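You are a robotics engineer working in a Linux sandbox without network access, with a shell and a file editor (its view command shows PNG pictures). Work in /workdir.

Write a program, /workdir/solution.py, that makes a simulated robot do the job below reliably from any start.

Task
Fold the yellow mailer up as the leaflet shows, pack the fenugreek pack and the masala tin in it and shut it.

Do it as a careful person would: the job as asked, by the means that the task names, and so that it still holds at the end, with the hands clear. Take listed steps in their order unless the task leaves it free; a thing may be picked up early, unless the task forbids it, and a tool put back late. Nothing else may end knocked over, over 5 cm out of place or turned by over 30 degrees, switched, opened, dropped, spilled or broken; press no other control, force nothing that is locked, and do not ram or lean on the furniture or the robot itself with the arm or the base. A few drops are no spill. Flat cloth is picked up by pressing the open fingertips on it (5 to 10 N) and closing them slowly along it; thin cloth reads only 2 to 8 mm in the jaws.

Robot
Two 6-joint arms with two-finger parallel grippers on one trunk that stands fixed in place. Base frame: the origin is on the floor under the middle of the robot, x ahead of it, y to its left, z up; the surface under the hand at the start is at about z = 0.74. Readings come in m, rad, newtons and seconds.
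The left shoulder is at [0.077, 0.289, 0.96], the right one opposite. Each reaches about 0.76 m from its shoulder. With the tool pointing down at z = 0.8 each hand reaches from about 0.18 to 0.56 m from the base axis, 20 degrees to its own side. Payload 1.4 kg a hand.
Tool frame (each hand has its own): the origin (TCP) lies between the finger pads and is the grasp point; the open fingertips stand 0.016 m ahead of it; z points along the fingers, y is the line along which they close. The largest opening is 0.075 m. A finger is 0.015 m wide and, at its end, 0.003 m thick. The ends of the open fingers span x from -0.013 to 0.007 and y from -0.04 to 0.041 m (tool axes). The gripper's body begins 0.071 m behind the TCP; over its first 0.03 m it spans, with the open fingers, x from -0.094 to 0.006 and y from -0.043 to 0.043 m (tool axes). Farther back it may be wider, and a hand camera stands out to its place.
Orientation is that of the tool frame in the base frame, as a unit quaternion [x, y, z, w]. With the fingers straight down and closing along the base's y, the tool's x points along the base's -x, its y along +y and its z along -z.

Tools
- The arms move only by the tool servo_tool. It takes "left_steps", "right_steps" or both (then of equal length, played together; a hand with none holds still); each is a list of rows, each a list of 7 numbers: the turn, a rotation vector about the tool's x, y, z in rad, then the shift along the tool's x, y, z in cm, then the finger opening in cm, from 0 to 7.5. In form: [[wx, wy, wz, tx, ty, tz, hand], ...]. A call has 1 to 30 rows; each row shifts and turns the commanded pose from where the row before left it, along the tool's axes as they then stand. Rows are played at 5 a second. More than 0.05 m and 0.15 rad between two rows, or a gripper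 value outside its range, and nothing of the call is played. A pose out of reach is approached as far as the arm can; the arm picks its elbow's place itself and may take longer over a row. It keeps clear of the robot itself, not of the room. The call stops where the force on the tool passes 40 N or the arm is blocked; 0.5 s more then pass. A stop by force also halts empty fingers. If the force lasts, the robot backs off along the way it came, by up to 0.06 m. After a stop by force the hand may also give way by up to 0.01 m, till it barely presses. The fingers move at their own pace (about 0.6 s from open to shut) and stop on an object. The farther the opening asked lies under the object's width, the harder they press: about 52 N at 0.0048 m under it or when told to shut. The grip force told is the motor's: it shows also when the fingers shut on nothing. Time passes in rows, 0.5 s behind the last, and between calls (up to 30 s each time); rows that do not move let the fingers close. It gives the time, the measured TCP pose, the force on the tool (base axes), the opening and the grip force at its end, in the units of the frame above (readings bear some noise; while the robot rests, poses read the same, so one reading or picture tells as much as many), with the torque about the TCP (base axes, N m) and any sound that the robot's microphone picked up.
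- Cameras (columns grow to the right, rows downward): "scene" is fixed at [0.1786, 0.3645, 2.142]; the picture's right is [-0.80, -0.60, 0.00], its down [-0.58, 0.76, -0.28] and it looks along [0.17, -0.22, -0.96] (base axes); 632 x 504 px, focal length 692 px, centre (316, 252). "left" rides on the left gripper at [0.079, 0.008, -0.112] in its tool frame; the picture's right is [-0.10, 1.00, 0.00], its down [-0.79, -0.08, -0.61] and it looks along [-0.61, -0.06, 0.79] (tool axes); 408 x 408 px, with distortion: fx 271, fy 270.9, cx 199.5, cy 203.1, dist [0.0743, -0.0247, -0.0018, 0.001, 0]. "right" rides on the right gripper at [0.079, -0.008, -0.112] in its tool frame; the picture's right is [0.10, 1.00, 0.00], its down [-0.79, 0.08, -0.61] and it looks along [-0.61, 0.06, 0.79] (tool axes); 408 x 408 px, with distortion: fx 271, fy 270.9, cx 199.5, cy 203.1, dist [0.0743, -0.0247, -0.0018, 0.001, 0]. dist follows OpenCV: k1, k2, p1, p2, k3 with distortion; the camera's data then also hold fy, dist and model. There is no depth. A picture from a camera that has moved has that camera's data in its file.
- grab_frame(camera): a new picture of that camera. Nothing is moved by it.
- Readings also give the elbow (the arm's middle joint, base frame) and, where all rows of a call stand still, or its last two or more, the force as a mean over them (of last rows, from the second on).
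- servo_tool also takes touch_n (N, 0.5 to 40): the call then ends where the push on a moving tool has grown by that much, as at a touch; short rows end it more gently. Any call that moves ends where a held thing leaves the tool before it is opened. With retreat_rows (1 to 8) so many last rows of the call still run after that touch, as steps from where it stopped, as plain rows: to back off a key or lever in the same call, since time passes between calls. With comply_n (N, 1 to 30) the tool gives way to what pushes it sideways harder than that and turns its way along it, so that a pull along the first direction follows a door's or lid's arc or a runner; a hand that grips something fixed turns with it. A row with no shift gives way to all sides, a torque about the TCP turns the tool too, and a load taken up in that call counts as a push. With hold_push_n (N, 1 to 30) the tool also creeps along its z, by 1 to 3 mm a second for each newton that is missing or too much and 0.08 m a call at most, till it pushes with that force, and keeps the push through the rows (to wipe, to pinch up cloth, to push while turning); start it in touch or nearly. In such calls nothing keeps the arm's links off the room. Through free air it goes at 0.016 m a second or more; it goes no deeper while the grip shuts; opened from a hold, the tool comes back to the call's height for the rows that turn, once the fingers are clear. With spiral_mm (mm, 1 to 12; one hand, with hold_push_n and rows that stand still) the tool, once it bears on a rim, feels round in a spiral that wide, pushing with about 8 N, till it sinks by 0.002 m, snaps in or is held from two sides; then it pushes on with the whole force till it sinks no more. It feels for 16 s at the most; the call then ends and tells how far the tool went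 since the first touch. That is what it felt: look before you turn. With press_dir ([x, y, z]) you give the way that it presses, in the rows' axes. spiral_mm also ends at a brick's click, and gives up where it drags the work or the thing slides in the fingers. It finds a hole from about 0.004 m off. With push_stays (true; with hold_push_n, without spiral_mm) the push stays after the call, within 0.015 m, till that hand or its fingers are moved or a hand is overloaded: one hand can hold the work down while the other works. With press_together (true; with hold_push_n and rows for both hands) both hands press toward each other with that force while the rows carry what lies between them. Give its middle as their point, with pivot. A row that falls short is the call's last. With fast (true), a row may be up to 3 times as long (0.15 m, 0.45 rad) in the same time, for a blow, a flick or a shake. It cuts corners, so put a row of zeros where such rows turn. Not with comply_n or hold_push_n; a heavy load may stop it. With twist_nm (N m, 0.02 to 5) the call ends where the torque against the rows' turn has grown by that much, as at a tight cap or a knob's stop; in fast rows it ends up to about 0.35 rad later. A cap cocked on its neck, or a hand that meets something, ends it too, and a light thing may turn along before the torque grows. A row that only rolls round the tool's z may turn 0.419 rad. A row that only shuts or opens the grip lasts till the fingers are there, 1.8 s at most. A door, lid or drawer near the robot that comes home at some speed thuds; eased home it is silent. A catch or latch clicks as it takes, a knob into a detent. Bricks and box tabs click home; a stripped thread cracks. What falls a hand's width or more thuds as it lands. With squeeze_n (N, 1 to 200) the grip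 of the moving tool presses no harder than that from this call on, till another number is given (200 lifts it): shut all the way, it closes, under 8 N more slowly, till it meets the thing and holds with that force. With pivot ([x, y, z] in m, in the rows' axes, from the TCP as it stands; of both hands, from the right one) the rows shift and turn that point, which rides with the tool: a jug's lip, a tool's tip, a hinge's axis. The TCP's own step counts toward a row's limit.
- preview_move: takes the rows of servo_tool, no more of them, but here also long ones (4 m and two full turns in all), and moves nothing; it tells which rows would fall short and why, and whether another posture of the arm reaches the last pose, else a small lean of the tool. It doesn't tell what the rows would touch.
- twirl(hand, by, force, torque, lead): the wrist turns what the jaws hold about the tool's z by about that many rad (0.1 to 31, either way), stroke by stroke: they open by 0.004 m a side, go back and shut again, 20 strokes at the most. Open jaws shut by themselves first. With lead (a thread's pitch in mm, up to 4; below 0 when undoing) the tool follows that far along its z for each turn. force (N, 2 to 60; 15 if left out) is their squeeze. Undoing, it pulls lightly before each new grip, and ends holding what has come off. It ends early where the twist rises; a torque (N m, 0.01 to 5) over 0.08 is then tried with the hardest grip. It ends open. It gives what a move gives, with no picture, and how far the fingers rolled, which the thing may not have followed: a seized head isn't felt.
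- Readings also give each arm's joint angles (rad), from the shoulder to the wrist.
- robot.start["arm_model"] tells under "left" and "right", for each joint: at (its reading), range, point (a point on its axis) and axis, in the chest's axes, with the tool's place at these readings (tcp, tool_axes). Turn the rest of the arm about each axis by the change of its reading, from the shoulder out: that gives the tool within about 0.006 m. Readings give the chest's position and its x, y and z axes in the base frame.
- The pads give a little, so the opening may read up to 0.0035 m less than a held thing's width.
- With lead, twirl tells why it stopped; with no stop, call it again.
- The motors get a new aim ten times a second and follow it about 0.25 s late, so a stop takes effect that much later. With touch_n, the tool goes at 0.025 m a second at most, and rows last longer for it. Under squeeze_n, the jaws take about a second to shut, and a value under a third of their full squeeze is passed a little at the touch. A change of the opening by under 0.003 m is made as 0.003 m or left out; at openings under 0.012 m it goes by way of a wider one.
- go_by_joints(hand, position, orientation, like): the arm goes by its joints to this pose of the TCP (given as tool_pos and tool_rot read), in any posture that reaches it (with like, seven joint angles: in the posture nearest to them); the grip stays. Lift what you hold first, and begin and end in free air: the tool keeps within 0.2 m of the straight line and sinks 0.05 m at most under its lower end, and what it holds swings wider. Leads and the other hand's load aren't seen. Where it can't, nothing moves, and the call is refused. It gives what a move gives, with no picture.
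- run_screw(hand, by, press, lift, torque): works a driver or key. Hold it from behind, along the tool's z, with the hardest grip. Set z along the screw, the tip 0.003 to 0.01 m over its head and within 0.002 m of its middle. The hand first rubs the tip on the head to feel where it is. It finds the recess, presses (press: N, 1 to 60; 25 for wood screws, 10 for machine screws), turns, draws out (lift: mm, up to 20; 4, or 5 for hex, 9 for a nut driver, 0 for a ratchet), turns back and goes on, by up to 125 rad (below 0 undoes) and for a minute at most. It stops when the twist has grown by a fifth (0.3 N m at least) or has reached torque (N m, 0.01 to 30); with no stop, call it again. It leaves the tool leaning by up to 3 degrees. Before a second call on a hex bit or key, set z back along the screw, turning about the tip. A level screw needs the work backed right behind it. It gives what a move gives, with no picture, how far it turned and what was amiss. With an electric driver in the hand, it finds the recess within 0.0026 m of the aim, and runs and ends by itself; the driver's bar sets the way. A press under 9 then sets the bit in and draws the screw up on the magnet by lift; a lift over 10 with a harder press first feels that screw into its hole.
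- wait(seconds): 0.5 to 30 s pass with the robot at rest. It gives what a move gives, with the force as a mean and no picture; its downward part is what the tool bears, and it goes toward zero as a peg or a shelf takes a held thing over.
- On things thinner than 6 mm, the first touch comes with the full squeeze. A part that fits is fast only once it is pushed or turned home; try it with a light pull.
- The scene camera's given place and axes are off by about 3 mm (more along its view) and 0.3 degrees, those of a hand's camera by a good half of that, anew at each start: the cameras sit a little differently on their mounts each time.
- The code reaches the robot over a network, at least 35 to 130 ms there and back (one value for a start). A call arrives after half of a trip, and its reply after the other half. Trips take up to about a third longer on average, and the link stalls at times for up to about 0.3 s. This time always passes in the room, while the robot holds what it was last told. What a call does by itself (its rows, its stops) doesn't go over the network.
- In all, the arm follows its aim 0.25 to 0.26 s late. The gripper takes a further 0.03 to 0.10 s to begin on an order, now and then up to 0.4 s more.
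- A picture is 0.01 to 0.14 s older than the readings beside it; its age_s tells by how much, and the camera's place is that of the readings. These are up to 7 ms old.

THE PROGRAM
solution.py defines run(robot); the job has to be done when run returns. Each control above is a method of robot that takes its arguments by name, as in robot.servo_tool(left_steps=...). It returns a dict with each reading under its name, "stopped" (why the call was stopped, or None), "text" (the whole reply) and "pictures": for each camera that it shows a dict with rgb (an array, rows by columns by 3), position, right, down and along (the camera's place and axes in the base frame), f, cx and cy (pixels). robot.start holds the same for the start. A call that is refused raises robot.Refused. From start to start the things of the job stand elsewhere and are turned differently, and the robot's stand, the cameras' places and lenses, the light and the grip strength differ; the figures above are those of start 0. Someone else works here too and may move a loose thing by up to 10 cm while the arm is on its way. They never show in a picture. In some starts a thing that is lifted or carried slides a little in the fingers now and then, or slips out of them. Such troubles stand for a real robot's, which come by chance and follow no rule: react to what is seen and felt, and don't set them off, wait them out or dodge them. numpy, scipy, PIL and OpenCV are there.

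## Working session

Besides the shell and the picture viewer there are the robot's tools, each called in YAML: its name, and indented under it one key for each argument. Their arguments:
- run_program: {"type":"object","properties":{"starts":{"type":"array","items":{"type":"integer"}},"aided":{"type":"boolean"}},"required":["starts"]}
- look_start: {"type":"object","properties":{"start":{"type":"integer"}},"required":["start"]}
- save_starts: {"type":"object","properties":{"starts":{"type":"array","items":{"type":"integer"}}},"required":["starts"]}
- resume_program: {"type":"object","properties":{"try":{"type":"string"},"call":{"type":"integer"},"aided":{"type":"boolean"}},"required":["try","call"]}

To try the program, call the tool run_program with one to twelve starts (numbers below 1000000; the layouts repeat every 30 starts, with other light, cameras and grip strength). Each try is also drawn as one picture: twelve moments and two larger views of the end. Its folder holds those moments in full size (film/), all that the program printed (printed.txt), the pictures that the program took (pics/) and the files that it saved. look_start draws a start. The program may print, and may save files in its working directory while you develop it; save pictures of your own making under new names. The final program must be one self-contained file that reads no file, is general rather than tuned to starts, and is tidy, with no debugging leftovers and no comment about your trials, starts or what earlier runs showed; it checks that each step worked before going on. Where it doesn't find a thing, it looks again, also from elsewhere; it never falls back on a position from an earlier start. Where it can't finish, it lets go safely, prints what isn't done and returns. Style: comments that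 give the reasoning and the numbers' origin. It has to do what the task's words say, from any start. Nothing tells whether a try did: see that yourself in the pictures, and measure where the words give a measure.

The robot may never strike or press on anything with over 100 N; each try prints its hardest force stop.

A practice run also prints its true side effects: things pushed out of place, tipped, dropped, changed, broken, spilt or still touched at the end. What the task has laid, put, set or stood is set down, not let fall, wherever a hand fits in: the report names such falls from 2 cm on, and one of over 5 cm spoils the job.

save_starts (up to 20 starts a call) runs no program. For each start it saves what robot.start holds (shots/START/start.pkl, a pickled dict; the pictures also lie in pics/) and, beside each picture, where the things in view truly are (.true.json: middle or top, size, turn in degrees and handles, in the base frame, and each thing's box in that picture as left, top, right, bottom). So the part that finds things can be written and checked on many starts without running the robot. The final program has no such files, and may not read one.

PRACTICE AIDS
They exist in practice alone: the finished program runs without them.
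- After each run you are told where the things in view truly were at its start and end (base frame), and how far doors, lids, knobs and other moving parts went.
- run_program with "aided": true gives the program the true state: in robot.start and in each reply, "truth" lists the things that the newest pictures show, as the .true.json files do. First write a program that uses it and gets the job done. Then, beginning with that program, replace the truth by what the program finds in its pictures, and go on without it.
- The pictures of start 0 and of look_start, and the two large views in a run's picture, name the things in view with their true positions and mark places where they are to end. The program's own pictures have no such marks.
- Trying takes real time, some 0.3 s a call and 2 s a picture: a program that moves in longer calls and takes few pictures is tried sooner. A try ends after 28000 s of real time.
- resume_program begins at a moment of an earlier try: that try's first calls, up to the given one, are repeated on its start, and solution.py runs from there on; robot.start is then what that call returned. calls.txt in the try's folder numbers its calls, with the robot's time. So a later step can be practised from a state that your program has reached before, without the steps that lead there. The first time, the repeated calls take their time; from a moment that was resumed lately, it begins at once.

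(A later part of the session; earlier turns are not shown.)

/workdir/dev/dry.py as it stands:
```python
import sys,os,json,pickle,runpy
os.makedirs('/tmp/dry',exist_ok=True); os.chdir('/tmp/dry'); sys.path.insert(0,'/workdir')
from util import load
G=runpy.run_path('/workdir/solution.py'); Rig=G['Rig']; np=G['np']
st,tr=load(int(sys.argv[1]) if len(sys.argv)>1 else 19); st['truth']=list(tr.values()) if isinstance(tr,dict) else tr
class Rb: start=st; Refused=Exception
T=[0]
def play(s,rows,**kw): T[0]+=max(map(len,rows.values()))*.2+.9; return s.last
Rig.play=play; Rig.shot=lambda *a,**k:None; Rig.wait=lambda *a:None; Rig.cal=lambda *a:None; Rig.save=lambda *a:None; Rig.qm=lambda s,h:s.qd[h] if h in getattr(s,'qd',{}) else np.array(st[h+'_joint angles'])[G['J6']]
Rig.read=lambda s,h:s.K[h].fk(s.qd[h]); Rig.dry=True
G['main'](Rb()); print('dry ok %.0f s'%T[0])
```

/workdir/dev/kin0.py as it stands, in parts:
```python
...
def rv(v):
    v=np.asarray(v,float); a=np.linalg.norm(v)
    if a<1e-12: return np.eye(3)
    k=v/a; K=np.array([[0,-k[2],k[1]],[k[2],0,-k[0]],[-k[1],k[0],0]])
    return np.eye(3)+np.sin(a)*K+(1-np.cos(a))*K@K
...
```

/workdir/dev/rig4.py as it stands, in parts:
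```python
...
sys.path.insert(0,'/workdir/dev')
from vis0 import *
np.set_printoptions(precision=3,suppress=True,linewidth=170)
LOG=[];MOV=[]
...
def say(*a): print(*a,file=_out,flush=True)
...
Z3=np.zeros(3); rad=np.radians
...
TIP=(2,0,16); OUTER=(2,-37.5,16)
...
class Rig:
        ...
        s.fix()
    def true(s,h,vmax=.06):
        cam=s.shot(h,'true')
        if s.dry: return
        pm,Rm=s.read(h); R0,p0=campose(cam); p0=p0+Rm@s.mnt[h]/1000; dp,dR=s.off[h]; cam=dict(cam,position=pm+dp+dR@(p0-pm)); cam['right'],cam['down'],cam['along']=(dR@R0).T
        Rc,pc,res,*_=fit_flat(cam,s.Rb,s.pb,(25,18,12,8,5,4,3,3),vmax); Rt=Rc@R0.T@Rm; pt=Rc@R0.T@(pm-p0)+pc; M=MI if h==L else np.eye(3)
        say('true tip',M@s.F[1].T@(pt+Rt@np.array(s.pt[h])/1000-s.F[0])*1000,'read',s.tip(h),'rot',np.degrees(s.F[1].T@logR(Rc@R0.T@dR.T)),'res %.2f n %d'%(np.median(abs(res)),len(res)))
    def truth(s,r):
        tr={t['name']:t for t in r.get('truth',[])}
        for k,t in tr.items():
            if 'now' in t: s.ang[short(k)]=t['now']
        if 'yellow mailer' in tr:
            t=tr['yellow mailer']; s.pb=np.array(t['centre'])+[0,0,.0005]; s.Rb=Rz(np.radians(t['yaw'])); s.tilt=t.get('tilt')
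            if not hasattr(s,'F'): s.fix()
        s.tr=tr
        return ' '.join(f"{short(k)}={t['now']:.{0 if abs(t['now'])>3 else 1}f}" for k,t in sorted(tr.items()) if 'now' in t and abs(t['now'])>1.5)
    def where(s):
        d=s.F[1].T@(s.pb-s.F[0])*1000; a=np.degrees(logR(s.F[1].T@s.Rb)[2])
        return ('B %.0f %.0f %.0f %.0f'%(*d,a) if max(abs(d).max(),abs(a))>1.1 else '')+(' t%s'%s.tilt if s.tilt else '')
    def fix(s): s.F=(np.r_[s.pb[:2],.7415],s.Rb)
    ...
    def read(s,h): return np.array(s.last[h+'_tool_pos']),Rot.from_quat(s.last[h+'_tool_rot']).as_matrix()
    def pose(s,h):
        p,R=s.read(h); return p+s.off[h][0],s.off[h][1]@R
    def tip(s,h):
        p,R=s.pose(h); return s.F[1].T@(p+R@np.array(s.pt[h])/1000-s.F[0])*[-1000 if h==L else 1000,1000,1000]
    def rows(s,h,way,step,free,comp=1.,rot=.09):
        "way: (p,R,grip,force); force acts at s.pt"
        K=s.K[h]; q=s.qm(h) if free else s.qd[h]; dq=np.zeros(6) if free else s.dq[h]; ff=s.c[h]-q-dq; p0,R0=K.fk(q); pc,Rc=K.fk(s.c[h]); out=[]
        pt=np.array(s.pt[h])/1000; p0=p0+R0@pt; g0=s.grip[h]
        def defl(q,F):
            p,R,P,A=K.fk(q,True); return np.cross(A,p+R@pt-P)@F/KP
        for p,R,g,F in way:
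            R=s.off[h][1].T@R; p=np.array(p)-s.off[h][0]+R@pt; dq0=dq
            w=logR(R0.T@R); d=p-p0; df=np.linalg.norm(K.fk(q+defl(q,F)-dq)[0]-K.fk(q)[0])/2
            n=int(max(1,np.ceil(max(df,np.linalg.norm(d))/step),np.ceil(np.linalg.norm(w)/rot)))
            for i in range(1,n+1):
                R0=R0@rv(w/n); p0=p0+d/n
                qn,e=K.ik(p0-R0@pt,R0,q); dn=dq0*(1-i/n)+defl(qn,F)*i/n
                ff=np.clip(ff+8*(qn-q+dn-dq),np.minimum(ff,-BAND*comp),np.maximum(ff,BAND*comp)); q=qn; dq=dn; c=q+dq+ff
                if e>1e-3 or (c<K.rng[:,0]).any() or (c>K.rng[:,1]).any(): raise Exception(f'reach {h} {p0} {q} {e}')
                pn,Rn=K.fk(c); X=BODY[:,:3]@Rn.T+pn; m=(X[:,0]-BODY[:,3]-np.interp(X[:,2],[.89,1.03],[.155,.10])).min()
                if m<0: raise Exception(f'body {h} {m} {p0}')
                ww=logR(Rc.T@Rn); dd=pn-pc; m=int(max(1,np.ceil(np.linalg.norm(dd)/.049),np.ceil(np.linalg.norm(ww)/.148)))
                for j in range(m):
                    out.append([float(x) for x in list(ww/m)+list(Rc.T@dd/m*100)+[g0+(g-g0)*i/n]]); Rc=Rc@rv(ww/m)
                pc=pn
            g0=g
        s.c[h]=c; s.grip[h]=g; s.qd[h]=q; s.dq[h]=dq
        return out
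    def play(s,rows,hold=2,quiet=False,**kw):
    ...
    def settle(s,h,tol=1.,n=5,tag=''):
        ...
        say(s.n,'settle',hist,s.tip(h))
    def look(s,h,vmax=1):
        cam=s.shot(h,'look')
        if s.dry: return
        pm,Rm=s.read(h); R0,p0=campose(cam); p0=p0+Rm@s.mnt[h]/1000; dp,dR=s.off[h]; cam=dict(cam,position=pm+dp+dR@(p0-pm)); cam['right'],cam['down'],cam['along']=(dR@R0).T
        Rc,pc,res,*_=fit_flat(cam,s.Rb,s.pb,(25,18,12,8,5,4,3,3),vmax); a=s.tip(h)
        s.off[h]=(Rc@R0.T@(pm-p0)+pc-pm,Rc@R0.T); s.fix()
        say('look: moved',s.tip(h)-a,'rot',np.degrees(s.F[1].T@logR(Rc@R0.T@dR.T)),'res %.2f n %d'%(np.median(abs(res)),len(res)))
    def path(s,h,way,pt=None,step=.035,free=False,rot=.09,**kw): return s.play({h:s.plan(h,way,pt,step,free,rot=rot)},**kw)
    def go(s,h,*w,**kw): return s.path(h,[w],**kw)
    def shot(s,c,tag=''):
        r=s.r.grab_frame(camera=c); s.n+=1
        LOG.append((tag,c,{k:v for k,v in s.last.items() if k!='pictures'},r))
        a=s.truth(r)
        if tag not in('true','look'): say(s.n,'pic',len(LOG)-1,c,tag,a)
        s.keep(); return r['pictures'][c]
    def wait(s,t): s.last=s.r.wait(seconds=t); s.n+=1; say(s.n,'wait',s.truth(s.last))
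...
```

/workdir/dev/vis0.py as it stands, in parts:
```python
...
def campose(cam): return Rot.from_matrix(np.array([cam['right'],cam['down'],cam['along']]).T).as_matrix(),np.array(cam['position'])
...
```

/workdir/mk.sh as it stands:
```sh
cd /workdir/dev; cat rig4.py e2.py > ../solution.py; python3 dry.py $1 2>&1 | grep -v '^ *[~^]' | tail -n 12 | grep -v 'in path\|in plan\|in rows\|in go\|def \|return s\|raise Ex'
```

View /workdir/v/a.png

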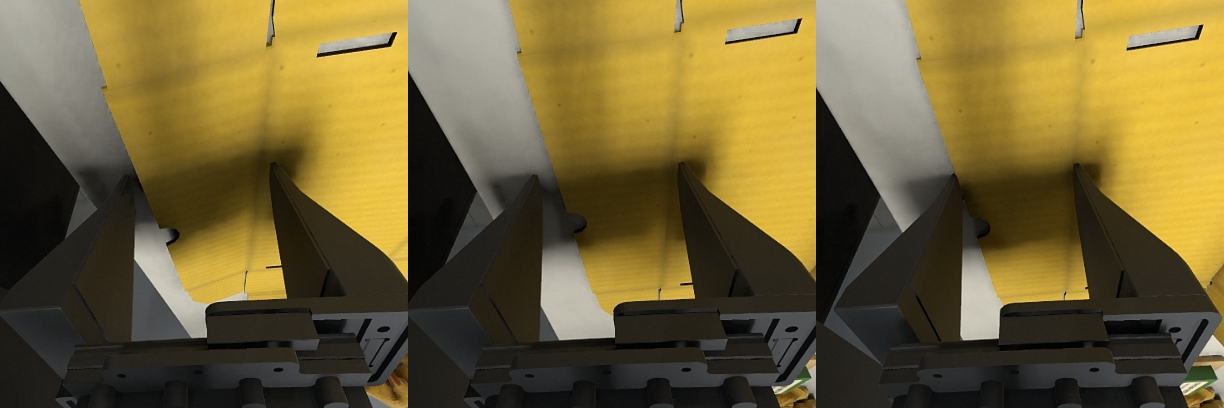

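```bash
cd /workdir/dev; cat > card.py <<'E'
import numpy as np, cv2
from kin0 import *
rad=np.radians
def unit(v): v=np.asarray(v,float); return v/np.maximum(np.linalg.norm(v,axis=-1,keepdims=True),1e-12)
def both(h): return h+[(-u,v) for u,v in h[::-1]]
EAR=[(100,66),(153,66),(157,70),(157,106),(133,119),(100,122)]
PAN={'B':(None,None,None,both([(103.2,-61.5),(103.2,61.5)])),
 'FW':('B',(0,-61.5),(0,-1),both([(100,-61.5),(100,-124.5)])),
 'BW':('B',(0,61.5),(0,1),both([(100,61.5),(100,125)])),
 'L':('BW',(0,125),(0,1),both([(92,125),(92,243)])),
 'TF':('L',(0,243),(0,1),both([(87,243),(87,280),(81,294),(67,300)]))}
for n,s in(('R',1),('L',-1)):
    m=lambda P:[(s*u,v) for u,v in P]
    PAN[n+'FE']=('FW',(s*100,-94),(s,0),m([(u,-v) for u,v in EAR])); PAN[n+'BE']=('BW',(s*100,94),(s,0),m(EAR))
    PAN[n+'OW']=('B',(s*103.2,0),(s,0),m([(103.2,-61.5),(166.3,-61.5),(166.3,61.5),(103.2,61.5)]))
    PAN[n+'WT']=(n+'OW',(s*166.3,0),(s,0),m([(166.3,-58.5),(173,-58.5),(173,58.5),(166.3,58.5)]))
    PAN[n+'IW']=(n+'WT',(s*173,0),(s,0),m([(173,-58.5),(235,-56),(235,56),(173,58.5)]))
    PAN[n+'LW']=('L',(s*92,198),(s,0),m([(92,125),(110,135),(130,156),(146,180),(146,217),(92,236)]))
NAMES=list(PAN)
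def ccw(P):
    P=np.array(P,float); e=np.roll(P,-1,0); return P if (P[:,0]*e[:,1]-P[:,1]*e[:,0]).sum()>0 else P[::-1]
POLY={k:ccw(v[3]) for k,v in PAN.items()}
SLOTS=[ccw([(su*94,sv*18),(su*100,sv*18),(su*100,sv*45),(su*94,sv*45)])[::-1] for su in(1,-1) for sv in(1,-1)]
def frames(ang):
    T={}
    for k,(par,p,o,_) in PAN.items():
        if par is None: T[k]=(np.eye(3),np.zeros(3)); continue
        R=rv(np.array([o[1],-o[0],0])*rad(ang.get(k,0))); p=np.array([*p,0.]); Rp,tp=T[par]; T[k]=(Rp@R,tp+Rp@(p-R@p))
    return np.array([T[k][0] for k in NAMES]),np.array([T[k][1] for k in NAMES])
def at(ang,k,u,v,w=0): R,t=frames(ang); i=NAMES.index(k); return R[i]@[u,v,w]+t[i]
def outline(d=4):
    P=[];N=[];I=[]
    for i,poly in [(i,POLY[k]) for i,k in enumerate(NAMES)]+[(0,s) for s in SLOTS]:
        for a,b in zip(poly,np.roll(poly,-1,0)):
            l=np.linalg.norm(b-a); n=int(l/d); t=(b-a)/l
            for f in (np.arange(n)+.5)/n:
                p=a+(b-a)*f
                if NAMES[i]=='FW' and abs(p[0])<12 and p[1]<-100: continue
                if NAMES[i][1:]=='IW' and abs(p[0])>234 and 16<abs(p[1])<47: continue
                P.append([*p,0]); N.append([t[1],-t[0],0]); I.append(i)
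    return np.array(P),np.array(N),np.array(I)
EP,EN,EI=outline()
SIDE={k:(lambda e:(np.c_[e[:,1],-e[:,0]],(np.c_[e[:,1],-e[:,0]]*P).sum(1)))(unit(np.roll(P,-1,0)-P)) for k,P in POLY.items()}
def hits(T,eye,D,grow=0):
    "distance along each ray to each panel, inf where it misses"
    out=np.full((len(D),len(NAMES)),np.inf)
    for i,k in enumerate(NAMES):
        e=(eye-T[1][i])@T[0][i]; d=D@T[0][i]; s=(1.5*np.sign(e[2])-e[2])/np.where(abs(d[:,2])<1e-9,1e-9,d[:,2]); X=e[:2]+d[:,:2]*s[:,None]
        ok=(s>0)&(X@SIDE[k][0].T-SIDE[k][1]<grow).all(1); out[ok,i]=s[ok]
    return out
def project(cam,d):
    z=np.maximum(d[...,2],1e-3); x=d[...,0]/z;y=d[...,1]/z
    if cam.get('dist') is not None:
        k1,k2,p1,p2,k3=cam['dist']; r2=np.minimum(x*x+y*y,1.6); g=1+k1*r2+k2*r2*r2+k3*r2**3
        x,y=x*g+2*p1*x*y+p2*(r2+2*x*x), y*g+p1*(r2+2*y*y)+2*p2*x*y
    return np.stack([cam['f']*x+cam['cx'],cam.get('fy',cam['f'])*y+cam['cy']],-1)
def yellowness(rgb):
    c=cv2.GaussianBlur(rgb.astype(np.float32),(0,0),.6); r,g,b=c[...,0],c[...,1],c[...,2]
    return np.clip((np.minimum(r,g*1.25)-b)/(np.maximum(r,g)*.6+90),0,1)
def sample(img,q,border=0): q=np.asarray(q,np.float32); return cv2.remap(img,q[...,0],q[...,1],cv2.INTER_LINEAR,borderValue=border)
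def fit(cam,model,sig,reach,Y,seen,x=None):
    """model(x) -> (camera axes, camera place, angles) in the box frame; sig: prior spread of x; reach: search widths in px"""
    x=np.zeros(len(sig)) if x is None else np.array(x,float); sig=np.array(sig,float)
    def pix(x,P,I):
        Rc,pc,ang=model(x); R,t=frames(ang); return project(cam,(np.einsum('nij,nj->ni',R[I],P)+t[I]-pc)@Rc)
    for it,r in enumerate(reach):
        if it%2==0:
            Rc,pc,ang=model(x); T=frames(ang); R,t=T[0][EI],T[1][EI]
            side=np.sign(((pc-t)*R[:,:,2]).sum(1)); P=EP+np.outer(side,[0,0,1.5]); X=np.einsum('nij,nj->ni',R,P)+t; D=unit(X-pc)
            N=np.einsum('nij,nj->ni',R,EN); out=unit(np.cross(np.cross(R[:,:,2],N),D)); out*=np.sign((out*N).sum(1))[:,None]
            H=np.minimum(hits(T,pc,unit(D+out*1.2/cam['f'])),hits(T,pc,unit(D+out*3/cam['f']))); H[np.arange(len(H)),EI]=np.inf
            q=project(cam,D@Rc); k=np.isinf(H.min(1))&(D@Rc[:,2]>.6)&(abs((D*R[:,:,2]).sum(1))>.08)
            k[k]=sample(seen,q[k][None])[0]>.9 if k.any() else []
            if k.sum()<8: return x,0,np.zeros(len(NAMES),int),np.zeros(len(NAMES),int),sig,None
            P,I=P[k],EI[k]; n=unit(project(cam,(D+out*1e-3)[k]@Rc)-q[k])
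        q=pix(x,P,I); s=np.arange(-r-1,r+1.1,.5); S=q[:,None]+n[:,None]*s[None,:,None]
        pr=sample(Y,S); v=sample(seen,S)>.9; g=(pr[:,:-4]-pr[:,4:])*v[:,:-4]*v[:,4:]*(pr[:,4:]<.45); sm=s[2:-2]; ii=np.arange(len(q))
        j=np.clip(np.argmax(np.minimum(g,.3+.05*g)*np.exp(-.5*(sm/r)**2),1),1,len(sm)-2)
        for _ in range(2): j=np.clip(j+np.argmax(np.c_[g[ii,j-1],g[ii,j],g[ii,j+1]],1)-1,1,len(sm)-2)
        a,b,c=g[ii,j-1],g[ii,j],g[ii,j+1]; off=sm[j]+.5*np.clip(.5*(a-c)/np.minimum(a-2*b+c,-1e-6),-1,1); ok=b>.12
        J=np.array([((pix(x+d,P,I)-q)*n).sum(1) for d in np.diag(sig*.01)]).T*100; c=max(.6,r/5); dx=np.zeros(len(x))
        for m in(4,2,1,1,1):
            w=ok/(1+((off-J@dx)/c/m)**2)/(c*3)**2; A=J.T@(J*w[:,None])+np.eye(len(x)); dx=np.linalg.solve(A,J.T@(w*off)-x/sig)
        x=x+dx*sig; res=off-J@dx
    good=ok&(abs(res)<1.5)
    return x,good.sum()-.3*(~good).sum(),np.bincount(I[good],minlength=len(NAMES)),np.bincount(I,minlength=len(NAMES)),np.sqrt(np.diag(np.linalg.inv(A)))*sig,(q,good)
SEC=[(16,-2,6,3),(4,-13,6,3.5),(-19,-30,7,7.5),(-43,-46,8,17),(-60,-80,8,24)]
def block(x0,x1,y0,y1,z0,z1): return np.array([(x,y,z) for x in(x0,x1) for y in(y0,y1) for z in(z0,z1)],float)
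def hand_parts(w):
    o=[np.array([(x,s*(w/2+y),z) for z,x0,x1,t in(a,b) for x in(x0,x1) for y in(0,t)],float) for s in(1,-1) for a,b in zip(SEC,SEC[1:])]
    return o+[block(-94,8,-45,45,-101,-60)]
def own_mask(cam,Rm,pm,w):
    m=np.zeros(cam['rgb'].shape[:2],np.uint8)
    for V in hand_parts(w): cv2.fillConvexPoly(m,cv2.convexHull(project(cam,(V-pm)@Rm).round().astype(np.int32)),1)
    m[300:]=1
    return 1-cv2.dilate(m,np.ones((15,15),np.uint8)).astype(np.float32)
E
python3 - <<'E'
s=open('/workdir/dev/rig4.py').read()
a=s.index("    def true(s,h"); b=s.index("    def truth(s,r)")
s=s[:a]+s[b:]
a=s.index("    def look(s,h"); b=s.index("    def path(s,h")
s=s[:a]+'''    def look(s,h,free=(),keep=True):
        cam=s.shot(h,'look')
        if s.dry: return
        pm,Rm=s.read(h); R0,p0=campose(cam); Rt=Rm.T@R0; pt=Rm.T@(p0-pm)*1000+s.mnt[h]; p,R=s.pose(h); Rb,pb=s.Rb,np.r_[s.pb[:2],.7415]
        Rh,ph=Rb.T@R,Rb.T@(p-pb)*1000
        def model(x):
            Rn=rv(rad(x[:3]))@Rh; return Rn@Rt,ph+x[3:6]+Rn@pt,dict(s.ang,**{k:s.ang.get(k,0)+d for k,d in zip(free,x[6:])})
        x,sc,good,al,sd,dbg=card.fit(cam,model,[1.5]*3+[6]*3+[8]*len(free),(24,16,10,6,4,3,3),card.yellowness(cam['rgb']),card.own_mask(cam,Rt,pt,s.last[h+'_gripper_width']*1000))
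        s.dbg=dbg; LOG[-1]+=(dbg,)
        if keep: s.off[h]=(s.off[h][0]+Rb@x[3:6]/1000,Rb@rv(rad(x[:3]))@Rb.T@s.off[h][1]); s.fix()
        say('look',h[0],x.round(1),'sd',sd.round(1),'%d/%d'%(good.sum(),al.sum()))
    def mv(s,h,way,pt=None,step=.035,free=False,rot=.09,**kw): return s.play({h:s.plan2(h,way,pt,step,free,rot=rot)},**kw)
    def plan2(s,h,way,pt=None,step=.035,free=False,**kw):
        "way: (p,R[,grip[,force]]) in the box frame"
        if pt is not None: s.pt[h]=np.array(pt,float)
        W=[]; g=s.grip[h]; pb,Rb=s.F
        for w in way:
            if len(w)>2 and w[2] is not None: g=w[2]
            R=Rb@w[1]; W.append((pb+Rb@np.array(w[0])/1000-R@np.array(s.pt[h])/1000,R,g,Rb@np.array(w[3]) if len(w)>3 else Z3))
        return s.rows(h,W,step,free,**kw)
    def at(s,h): return s.tip(h)*[-1 if h==L else 1,1,1]
'''+s[b:]
s=s.replace("from vis0 import *","from vis0 import *\nimport card")
s=s.replace("n=int(max(1,np.ceil(max(df,np.linalg.norm(d))/step),np.ceil(np.linalg.norm(w)/rot)))\n            for i in range(1,n+1):\n                R0=R0@rv(w/n); p0=p0+d/n",
"""n=int(max(1,np.ceil(max(df,np.linalg.norm(d))/step),np.ceil(np.linalg.norm(w)/rot)))
            low=(p-R@pt+s.off[h][0])[2]+min((R@[x,y*(g/200+.003),.016])[2] for x in(-.002,.006) for y in(-1,1))-.74
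            if low<.015 and d[2]<0: n=max(n,int(np.ceil(-d[2]/.008)))
            for i in range(1,n+1):
                R0=R0@rv(w/n); p0=p0+d/n""")
open('/workdir/dev/rig5.py','w').write(s)
E
sed -i 's/rig4.py e2.py/rig5.py prim.py e2.py/' ../mk.sh
cat > prim.py <<'E'
UP=np.array([0,0,1.])
def cs(a): return np.cos(rad(a)),np.sin(rad(a))
class Hinge:
    "a flat crease worked at one place; c is the way along it on which the camera lies"
    def __init__(s,name,p,out,c,D,pitch):
        s.name=name; s.p=np.array([*p,0.]); s.out=np.array([*out,0.]); s.c=np.array([*c,0.]); s.D=D; s.pitch=pitch; s.sy=np.cross(-UP,s.c)@s.out
    def P(s,r,a=0,w=0): c,n=cs(a); return s.p+s.out*r*c+UP*(r*n+w)
    def R(s,t,pitch=None):
        c,n=cs(t); up=UP*c-s.out*n; c,n=cs(s.pitch if pitch is None else pitch); z=-(up*c+s.c*n); x=s.c*c-up*n
        return np.array([x,np.cross(z,x),z]).T
def W(g,h): return g.last[h+'_gripper_width']*1000
def bite(g,h,H,a0,th=42,F=16):
    edge=H.D*cs(a0)[0]; d=np.clip(68-edge,-3,20); y=-11 if a0<4 else -22; pt=(5,y*H.sy,16); s=-d+37.5+y; R0=H.R(-2.3); dn=(0,0,-F)
    g.mv(h,[(H.P(s,0,45+H.D*cs(a0)[1]),R0,7.5),(H.P(s,0,10),R0)],pt,step=.02,quiet=True); g.look(h); g.mv(h,[(H.P(s,0,7),R0)],quiet=True); g.settle(h,1.5,3)
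    g.mv(h,[(H.P(s,0,1.5),R0),(H.P(s,0,1.5),R0,None,(0,0,-3))],hold=1,quiet=True); g.mv(h,[(H.P(s,0,3),R0,None,dn)],hold=0,quiet=True)
    g.grip[h]=(edge-9)/10; g.mv(h,[(H.P(s,0,3),R0,None,dn)],squeeze_n=8)
    w=(edge+d if g.dry else W(g,h))/2; g.pt[h]=np.array((5,-(w+1)*H.sy,16)); s=(g.at(h)-H.p)@H.out
    if g.dry: s=-d
    for t,sq in((10,9),(th,13 if a0<20 else 9)): g.mv(h,[(H.P(s,0,3.5),H.R(t),None,dn)],rot=.03,hold=0,squeeze_n=sq)
    g.mv(h,[(H.P(s,0,4),H.R(th),7.5,(0,0,-5))],hold=3,quiet=True)
    g.mv(h,[(H.P(s,0,4),H.R(th)),(H.P(s-4,0,25),H.R(th-8)),(H.P(s,0,70),H.R(0))]); g.fix()
def pinch(g,h,H,a0,t,r=42):
    a=90+t; p=H.P(H.D-18,a0); R0=H.R(t); c,n=cs(a); ax=H.out*c+UP*n
    g.mv(h,[(p+ax*45,R0,4.4),(p,R0)],TIP,step=.015,quiet=True)
    g.mv(h,[(H.P(H.D-19,a0+5),R0,1.6),(H.P(H.D-21,a),R0,0,(0,0,-3))],squeeze_n=40,hold=4,step=.005)
def twist(g,h,H,A,F=4,**kw): g.mv(h,[(H.P(H.D-21,a),H.R(a-90),0,(0,0,-F)) for a in A],TIP,**kw)
def letgo(g,h,H,a):
    g.mv(h,[(H.P(H.D-21,a),H.R(a-90),4)],hold=3,quiet=True); g.mv(h,[(H.P(H.D+25,a),H.R(a-90))]); g.fix()
E
cat > e2.py <<'E'
def main(robot):
    g=Rig(robot,(47,58)); h=L; g.fix()
    H=Hinge('FW',(-45,-61.5),(0,-1),(-1,0),63,24)
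    bite(g,h,H,25,38); a0=36 if g.dry else g.ang['FW']; H.pitch=38
    pinch(g,h,H,a0,-20)
    def rest():
        twist(g,h,H,(120,100,80),2,quiet=True); g.mv(h,[(H.P(42,80),H.R(-10),5)],hold=3); g.mv(h,[(H.P(42,80),H.R(-10),0)],hold=4,quiet=True)
    twist(g,h,H,(80,90,100)); twist(g,h,H,(110,120,130,135)); rest()
    twist(g,h,H,(90,100,110,120,130,135)); g.wait(30); rest(); letgo(g,h,H,80); g.wait(20)
E
sh ../mk.sh
```

```text
dry ok 44 s
```

```bash
cd /workdir; ls; ls dev runs | tail -80; wc -l dev/*.py; cat mk.sh; cat o.sh
```

```text
dev
mk.sh
o.sh
pics
runs
shots
solution.py
start0
util.py
v
dev:
__pycache__
base0.py
card.py
dry.py
e1.py
e2.py
e3.py
fitc.py
fitc2.py
fitc3.py
fitk.py
geo.py
kin0.py
lay.py
prim.py
rig1.py
rig2.py
rig3.py
rig4.py
rig5.py
show.py
t.py
vis0.py

runs:
003_start19
004_start19
005_start19
006_start3
006_start8
007_start3
008_start19
009_start19
010_start19
011_start19
012_start19
013_start19
014_start19
015_start19
016_start19
017_start19
018_start19
019_start19
020_start19
021_start19
022_start19
023_start19
024_start19
025_start19
026_start19
027_start19
028_start19
029_start19
030_start19
031_start19
032_start19
033_start19
034_start19
035_start19
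036_start19
037_start19
038_start19
039_start19
040_start19
041_start19
042_start19
043_start19
044_start19
045_start19
046_start19
047_start19
   39 dev/base0.py
   96 dev/card.py
   11 dev/dry.py
   26 dev/e1.py
    9 dev/e2.py
   20 dev/e3.py
   30 dev/fitc.py
   24 dev/fitc2.py
   13 dev/fitc3.py
   14 dev/fitk.py
  140 dev/geo.py
   36 dev/kin0.py
   14 dev/lay.py
   28 dev/prim.py
   67 dev/rig1.py
   93 dev/rig2.py
  110 dev/rig3.py
  159 dev/rig4.py
  170 dev/rig5.py
   25 dev/show.py
   14 dev/t.py
   59 dev/vis0.py
 1197 total
cd /workdir/dev; cat rig5.py prim.py e2.py > ../solution.py; python3 dry.py $1 2>&1 | grep -v '^ *[~^]' | tail -n 12 | grep -v 'in path\|in plan\|in rows\|in go\|def \|return s\|raise Ex'
cat $(ls -d /workdir/runs/*|tail -1)/out.txt
```

```bash
cd /workdir; cat dev/rig5.py
```

```text
import time,pickle,os,sys,glob
sys.path.insert(0,'/workdir/dev')
from vis0 import *
import card
np.set_printoptions(precision=3,suppress=True,linewidth=170)
LOG=[];MOV=[]
_out=open('out.txt','w')
def say(*a): print(*a,file=_out,flush=True)
def short(n): return ''.join(w[0] for w in n.replace('yellow mailer','').split()).upper() or 'B'
BAND=np.array([7,21,16,12,15,14])/1000
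KP=np.array([80,80,80,10,10,10.])
L,R='left','right'
Z3=np.zeros(3); rad=np.radians
D0=np.array([[0,-1,0],[-1,0,0],[0,0,-1.]]).T; MI=np.diag([-1.,1,1]); MT=np.diag([1.,-1,1])
def O(yaw=0,pitch=0,tilt=0,lift=0): return Rx(rad(lift))@Rz(rad(yaw))@Ry(rad(tilt))@Rx(rad(pitch))@D0
BODY=np.array([(85,0,-120,20),(-44,0,-190,32)]+[(x,y,z,0) for x in(-94,8) for y in(-45,45) for z in(-60,-101)])/1000
TIP=(2,0,16); OUTER=(2,-37.5,16)
def arc(c,r,a): return (c+r*np.cos(rad(a)),r*np.sin(rad(a)))
class Halt(Exception): pass
class Rig:
    dry=False
    def __init__(s,robot,state=None):
        s.held={}; s.r=robot; s.last=robot.start; s.n=0; s.pt={L:(0,0,16),R:(0,0,16)}; s.dq={L:np.zeros(6),R:np.zeros(6)}
        if state:
            if not isinstance(state,str): state=glob.glob('/workdir/runs/%03d_*'%state[0])[0]+'/st/%d.pkl'%state[1]
            d=pickle.load(open(state,'rb'))
            if not isinstance(d['pt'],dict): del d['pt']
            s.__dict__.update(d)
            if not hasattr(s,'F'): s.fix()
            return
        s.mnt={}; s.c={}; s.grip={}; s.K={}; s.off={}; s.ang={}; s.qd={}
        for h in (L,R):
            s.grip[h]=7.5; s.K[h]=Kin(robot.start['arm_model'][h],np.array([0,0,.96])); s.c[h]=s.qm(h); s.qd[h]=s.qm(h); s.off[h]=(np.zeros(3),np.eye(3))
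        s.truth(robot.start)
    def save(s,name):
        pickle.dump({k:v for k,v in s.__dict__.items() if k not in('r',)},open(name+'.pkl','wb')); say('CHECKPOINT',name,'call',s.n)
    def keep(s):
        os.makedirs('st',exist_ok=True); pickle.dump({k:v for k,v in s.__dict__.items() if k!='r'},open('st/%d.pkl'%s.n,'wb'))
    def press(s,h,u,v,o,F=16,w=1.5):
        s.path(h,[(u,v,w+12,o,0),(u,v,w,o)],TIP,quiet=True); s.go(h,u,v,w,o,0,(0,0,-F)); s.held[h]=(u,v,w,o)
    def lift(s,h,*way):
        u,v,w,o=s.held[h]; u,v,_=s.tip(h); s.path(h,[(u,v,w,o),(u,v,w+12,o)]+list(way),quiet=True)
    def drag(s,h,x,y,yaw,u=0,v=0,o=(0,0,0),F=10):
        s.fix(); s.path(h,[(u,v,15,o,7.5),(u,v,1.5,o)],TIP,quiet=True); s.go(h,u,v,1.5,o,None,(0,0,-F),quiet=True)
        p=np.array([x,y,.7415]); Rb=Rz(rad(yaw)); d=Rb.T@(p-s.F[0]); d=d/max(np.linalg.norm(d),.02)*.45*F*[-1 if h==L else 1,1,0]
        s.go(h,u,v,1.5,o,None,d+[0,0,-F],quiet=True); s.F=(p,Rb); s.go(h,u,v,1.5,o,None,d+[0,0,-F],step=.012)
        s.path(h,[(u,v,1.5,o,None,(0,0,-F)),(u,v,1.5,o),(u,v,25,o)])
        if s.dry: s.pb,s.Rb=s.F
        s.fix()
    def truth(s,r):
        tr={t['name']:t for t in r.get('truth',[])}
        for k,t in tr.items():
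            if 'now' in t: s.ang[short(k)]=t['now']
        if 'yellow mailer' in tr:
            t=tr['yellow mailer']; s.pb=np.array(t['centre'])+[0,0,.0005]; s.Rb=Rz(np.radians(t['yaw'])); s.tilt=t.get('tilt')
            if not hasattr(s,'F'): s.fix()
        s.tr=tr
        return ' '.join(f"{short(k)}={t['now']:.{0 if abs(t['now'])>3 else 1}f}" for k,t in sorted(tr.items()) if 'now' in t and abs(t['now'])>1.5)
    def where(s):
        d=s.F[1].T@(s.pb-s.F[0])*1000; a=np.degrees(logR(s.F[1].T@s.Rb)[2])
        return ('B %.0f %.0f %.0f %.0f'%(*d,a) if max(abs(d).max(),abs(a))>1.1 else '')+(' t%s'%s.tilt if s.tilt else '')
    def fix(s): s.F=(np.r_[s.pb[:2],.7415],s.Rb)
    def qm(s,h): return np.array(s.last[h+'_joint angles'])[J6]
    def read(s,h): return np.array(s.last[h+'_tool_pos']),Rot.from_quat(s.last[h+'_tool_rot']).as_matrix()
    def pose(s,h):
        p,R=s.read(h); return p+s.off[h][0],s.off[h][1]@R
    def tip(s,h):
        p,R=s.pose(h); return s.F[1].T@(p+R@np.array(s.pt[h])/1000-s.F[0])*[-1000 if h==L else 1000,1000,1000]
    def rows(s,h,way,step,free,comp=1.,rot=.09):
        "way: (p,R,grip,force); force acts at s.pt"
        K=s.K[h]; q=s.qm(h) if free else s.qd[h]; dq=np.zeros(6) if free else s.dq[h]; ff=s.c[h]-q-dq; p0,R0=K.fk(q); pc,Rc=K.fk(s.c[h]); out=[]
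        pt=np.array(s.pt[h])/1000; p0=p0+R0@pt; g0=s.grip[h]
        def defl(q,F):
            p,R,P,A=K.fk(q,True); return np.cross(A,p+R@pt-P)@F/KP
        for p,R,g,F in way:
            R=s.off[h][1].T@R; p=np.array(p)-s.off[h][0]+R@pt; dq0=dq
            w=logR(R0.T@R); d=p-p0; df=np.linalg.norm(K.fk(q+defl(q,F)-dq)[0]-K.fk(q)[0])/2
            n=int(max(1,np.ceil(max(df,np.linalg.norm(d))/step),np.ceil(np.linalg.norm(w)/rot)))
            low=(p-R@pt+s.off[h][0])[2]+min((R@[x,y*(g/200+.003),.016])[2] for x in(-.002,.006) for y in(-1,1))-.74
            if low<.015 and d[2]<0: n=max(n,int(np.ceil(-d[2]/.008)))
            for i in range(1,n+1):
                R0=R0@rv(w/n); p0=p0+d/n
                qn,e=K.ik(p0-R0@pt,R0,q); dn=dq0*(1-i/n)+defl(qn,F)*i/n
                ff=np.clip(ff+8*(qn-q+dn-dq),np.minimum(ff,-BAND*comp),np.maximum(ff,BAND*comp)); q=qn; dq=dn; c=q+dq+ff
                if e>1e-3 or (c<K.rng[:,0]).any() or (c>K.rng[:,1]).any(): raise Exception(f'reach {h} {p0} {q} {e}')
                pn,Rn=K.fk(c); X=BODY[:,:3]@Rn.T+pn; m=(X[:,0]-BODY[:,3]-np.interp(X[:,2],[.89,1.03],[.155,.10])).min()
                if m<0: raise Exception(f'body {h} {m} {p0}')
                ww=logR(Rc.T@Rn); dd=pn-pc; m=int(max(1,np.ceil(np.linalg.norm(dd)/.049),np.ceil(np.linalg.norm(ww)/.148)))
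                for j in range(m):
                    out.append([float(x) for x in list(ww/m)+list(Rc.T@dd/m*100)+[g0+(g-g0)*i/n]]); Rc=Rc@rv(ww/m)
                pc=pn
            g0=g
        s.c[h]=c; s.grip[h]=g; s.qd[h]=q; s.dq[h]=dq
        return out
    def play(s,rows,hold=2,quiet=False,**kw):
        n=max(map(len,rows.values()))+hold
        rows={h:r+[[0]*6+[s.grip[h]]]*(n-len(r)) for h,r in rows.items()}
        for i in range(0,n,30):
            s.last=s.r.servo_tool(**{h+'_steps':r[i:i+30] for h,r in rows.items()},**kw); s.n+=1
            extra=[l for l in s.last['text'].split('\n') if not l.startswith(('t:','left_','right_','left joints','right joints','chest','stops so'))]
            if extra or s.last['stopped']: say('!!',extra)
            if 'now the measured' in s.last['text'] or 'out of reach' in s.last['text']:
                for h in rows: s.c[h]=s.qm(h); s.qd[h]=s.qm(h); s.dq[h]=np.zeros(6)
                say(s.n,'STOP',s.where(),s.truth(s.last)); s.keep(); raise Halt()
        a=s.truth(s.last); f=lambda v:' '.join('%.0f'%x for x in v); o=[]
        for h in rows:
            MOV.append((h,s.c[h],s.qd[h],s.dq[h],s.qm(h),s.last[h+'_ft_force'],s.last[h+'_moment']))
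            pm,Rm=s.read(h); p,R=s.K[h].fk(s.qd[h])
            o+=[h[0],'%.0f %.0f %.1f'%tuple(s.tip(h)),'r',f(np.degrees(s.F[1].T@logR(Rm@R.T))),'F',f(s.F[1].T@s.last[h+'_ft_force']),'M',f(s.F[1].T@s.last[h+'_moment']*100),'w%.0f'%(1000*s.last[h+'_gripper_width']),'|']
        if not quiet: say(s.n,*o,s.where(),a)
        s.keep()
        return s.last
    def plan(s,h,way,pt=None,step=.035,free=False,**kw):
        "way: (u,v,w,(yaw,pitch,tilt)[,grip[,force]]) in the box frame, mirrored for the left hand"
        M,T=(MI,MT) if h==L else (np.eye(3),np.eye(3))
        if pt is not None: s.pt[h]=T@np.array(pt,float)
        W=[]; g=s.grip[h]; pb,Rb=s.F
        for w in way:
            if len(w)>4 and w[4] is not None: g=w[4]
            R=Rb@M@O(*w[3])@T
            W.append((pb+Rb@M@np.array(w[:3])/1000-R@np.array(s.pt[h])/1000,R,g,Rb@M@np.array(w[5]) if len(w)>5 else Z3))
        return s.rows(h,W,step,free,**kw)
    def both(s,a,b,pt=None,step=.035,free=False,**kw): return s.play({L:s.plan(L,a,pt,step,free),R:s.plan(R,b,pt,step,free)},**kw)
    def settle(s,h,tol=1.,n=5,tag=''):
        K=s.K[h]; pt=np.array(s.pt[h])/1000; hist=[]; sg=np.sign(s.c[h]-s.qd[h]); 
        for i in range(n+1):
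            q=s.qm(h); e=s.qd[h]-q; p,Rm=K.fk(q); pd,Rd=K.fk(s.qd[h]); err=np.linalg.norm(p+Rm@pt-pd-Rd@pt)*1000; hist.append(float(round(err,1)))
            if err<tol or i==n or s.dry: break
            big=abs(e)>.0012; rev=big&(np.sign(e)!=sg); c=s.c[h]+np.where(big,e,0)+np.where(rev,np.sign(e)*BAND*1.1,0); sg=np.where(big,np.sign(e),sg)
            pc,Rc=K.fk(s.c[h]); pn,Rn=K.fk(c); s.c[h]=c
            s.play({h:[[float(x) for x in list(logR(Rc.T@Rn))+list(Rc.T@(pn-pc)*100)+[s.grip[h]]]]},hold=1,quiet=True)
        say(s.n,'settle',hist,s.tip(h))
    def look(s,h,free=(),keep=True):
        cam=s.shot(h,'look')
        if s.dry: return
        pm,Rm=s.read(h); R0,p0=campose(cam); Rt=Rm.T@R0; pt=Rm.T@(p0-pm)*1000+s.mnt[h]; p,R=s.pose(h); Rb,pb=s.Rb,np.r_[s.pb[:2],.7415]
        Rh,ph=Rb.T@R,Rb.T@(p-pb)*1000
        def model(x):
            Rn=rv(rad(x[:3]))@Rh; return Rn@Rt,ph+x[3:6]+Rn@pt,dict(s.ang,**{k:s.ang.get(k,0)+d for k,d in zip(free,x[6:])})
        x,sc,good,al,sd,dbg=card.fit(cam,model,[1.5]*3+[6]*3+[8]*len(free),(24,16,10,6,4,3,3),card.yellowness(cam['rgb']),card.own_mask(cam,Rt,pt,s.last[h+'_gripper_width']*1000))
        s.dbg=dbg; LOG[-1]+=(dbg,)
        if keep: s.off[h]=(s.off[h][0]+Rb@x[3:6]/1000,Rb@rv(rad(x[:3]))@Rb.T@s.off[h][1]); s.fix()
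        say('look',h[0],x.round(1),'sd',sd.round(1),'%d/%d'%(good.sum(),al.sum()))
    def mv(s,h,way,pt=None,step=.035,free=False,rot=.09,**kw): return s.play({h:s.plan2(h,way,pt,step,free,rot=rot)},**kw)
    def plan2(s,h,way,pt=None,step=.035,free=False,**kw):
        "way: (p,R[,grip[,force]]) in the box frame"
        if pt is not None: s.pt[h]=np.array(pt,float)
        W=[]; g=s.grip[h]; pb,Rb=s.F
        for w in way:
            if len(w)>2 and w[2] is not None: g=w[2]
            R=Rb@w[1]; W.append((pb+Rb@np.array(w[0])/1000-R@np.array(s.pt[h])/1000,R,g,Rb@np.array(w[3]) if len(w)>3 else Z3))
        return s.rows(h,W,step,free,**kw)
    def at(s,h): return s.tip(h)*[-1 if h==L else 1,1,1]
    def path(s,h,way,pt=None,step=.035,free=False,rot=.09,**kw): return s.play({h:s.plan(h,way,pt,step,free,rot=rot)},**kw)
    def go(s,h,*w,**kw): return s.path(h,[w],**kw)
    def shot(s,c,tag=''):
        r=s.r.grab_frame(camera=c); s.n+=1
        LOG.append((tag,c,{k:v for k,v in s.last.items() if k!='pictures'},r))
        a=s.truth(r)
        if tag not in('true','look'): say(s.n,'pic',len(LOG)-1,c,tag,a)
        s.keep(); return r['pictures'][c]
    def wait(s,t): s.last=s.r.wait(seconds=t); s.n+=1; say(s.n,'wait',s.truth(s.last))
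    def cal(s,h):
        cam=s.shot(h,'cal'); Rc,pc,res,*_=fit_flat(cam,s.Rb,s.pb); R0,p0=campose(cam); pm,Rm=s.read(h)
        e=mount(s.last,h,cam)[1]; p0=p0+Rm@e/1000; s.mnt[h]=e
        s.off[h]=(Rc@R0.T@(pm-p0)+pc-pm,Rc@R0.T); say('cal',h,s.off[h][0]*1000,np.median(abs(res)))
def run(robot):
    try: main(robot)
    except Halt: pass
    finally: pickle.dump((robot.start,LOG,MOV),open('log.pkl','wb'))
```

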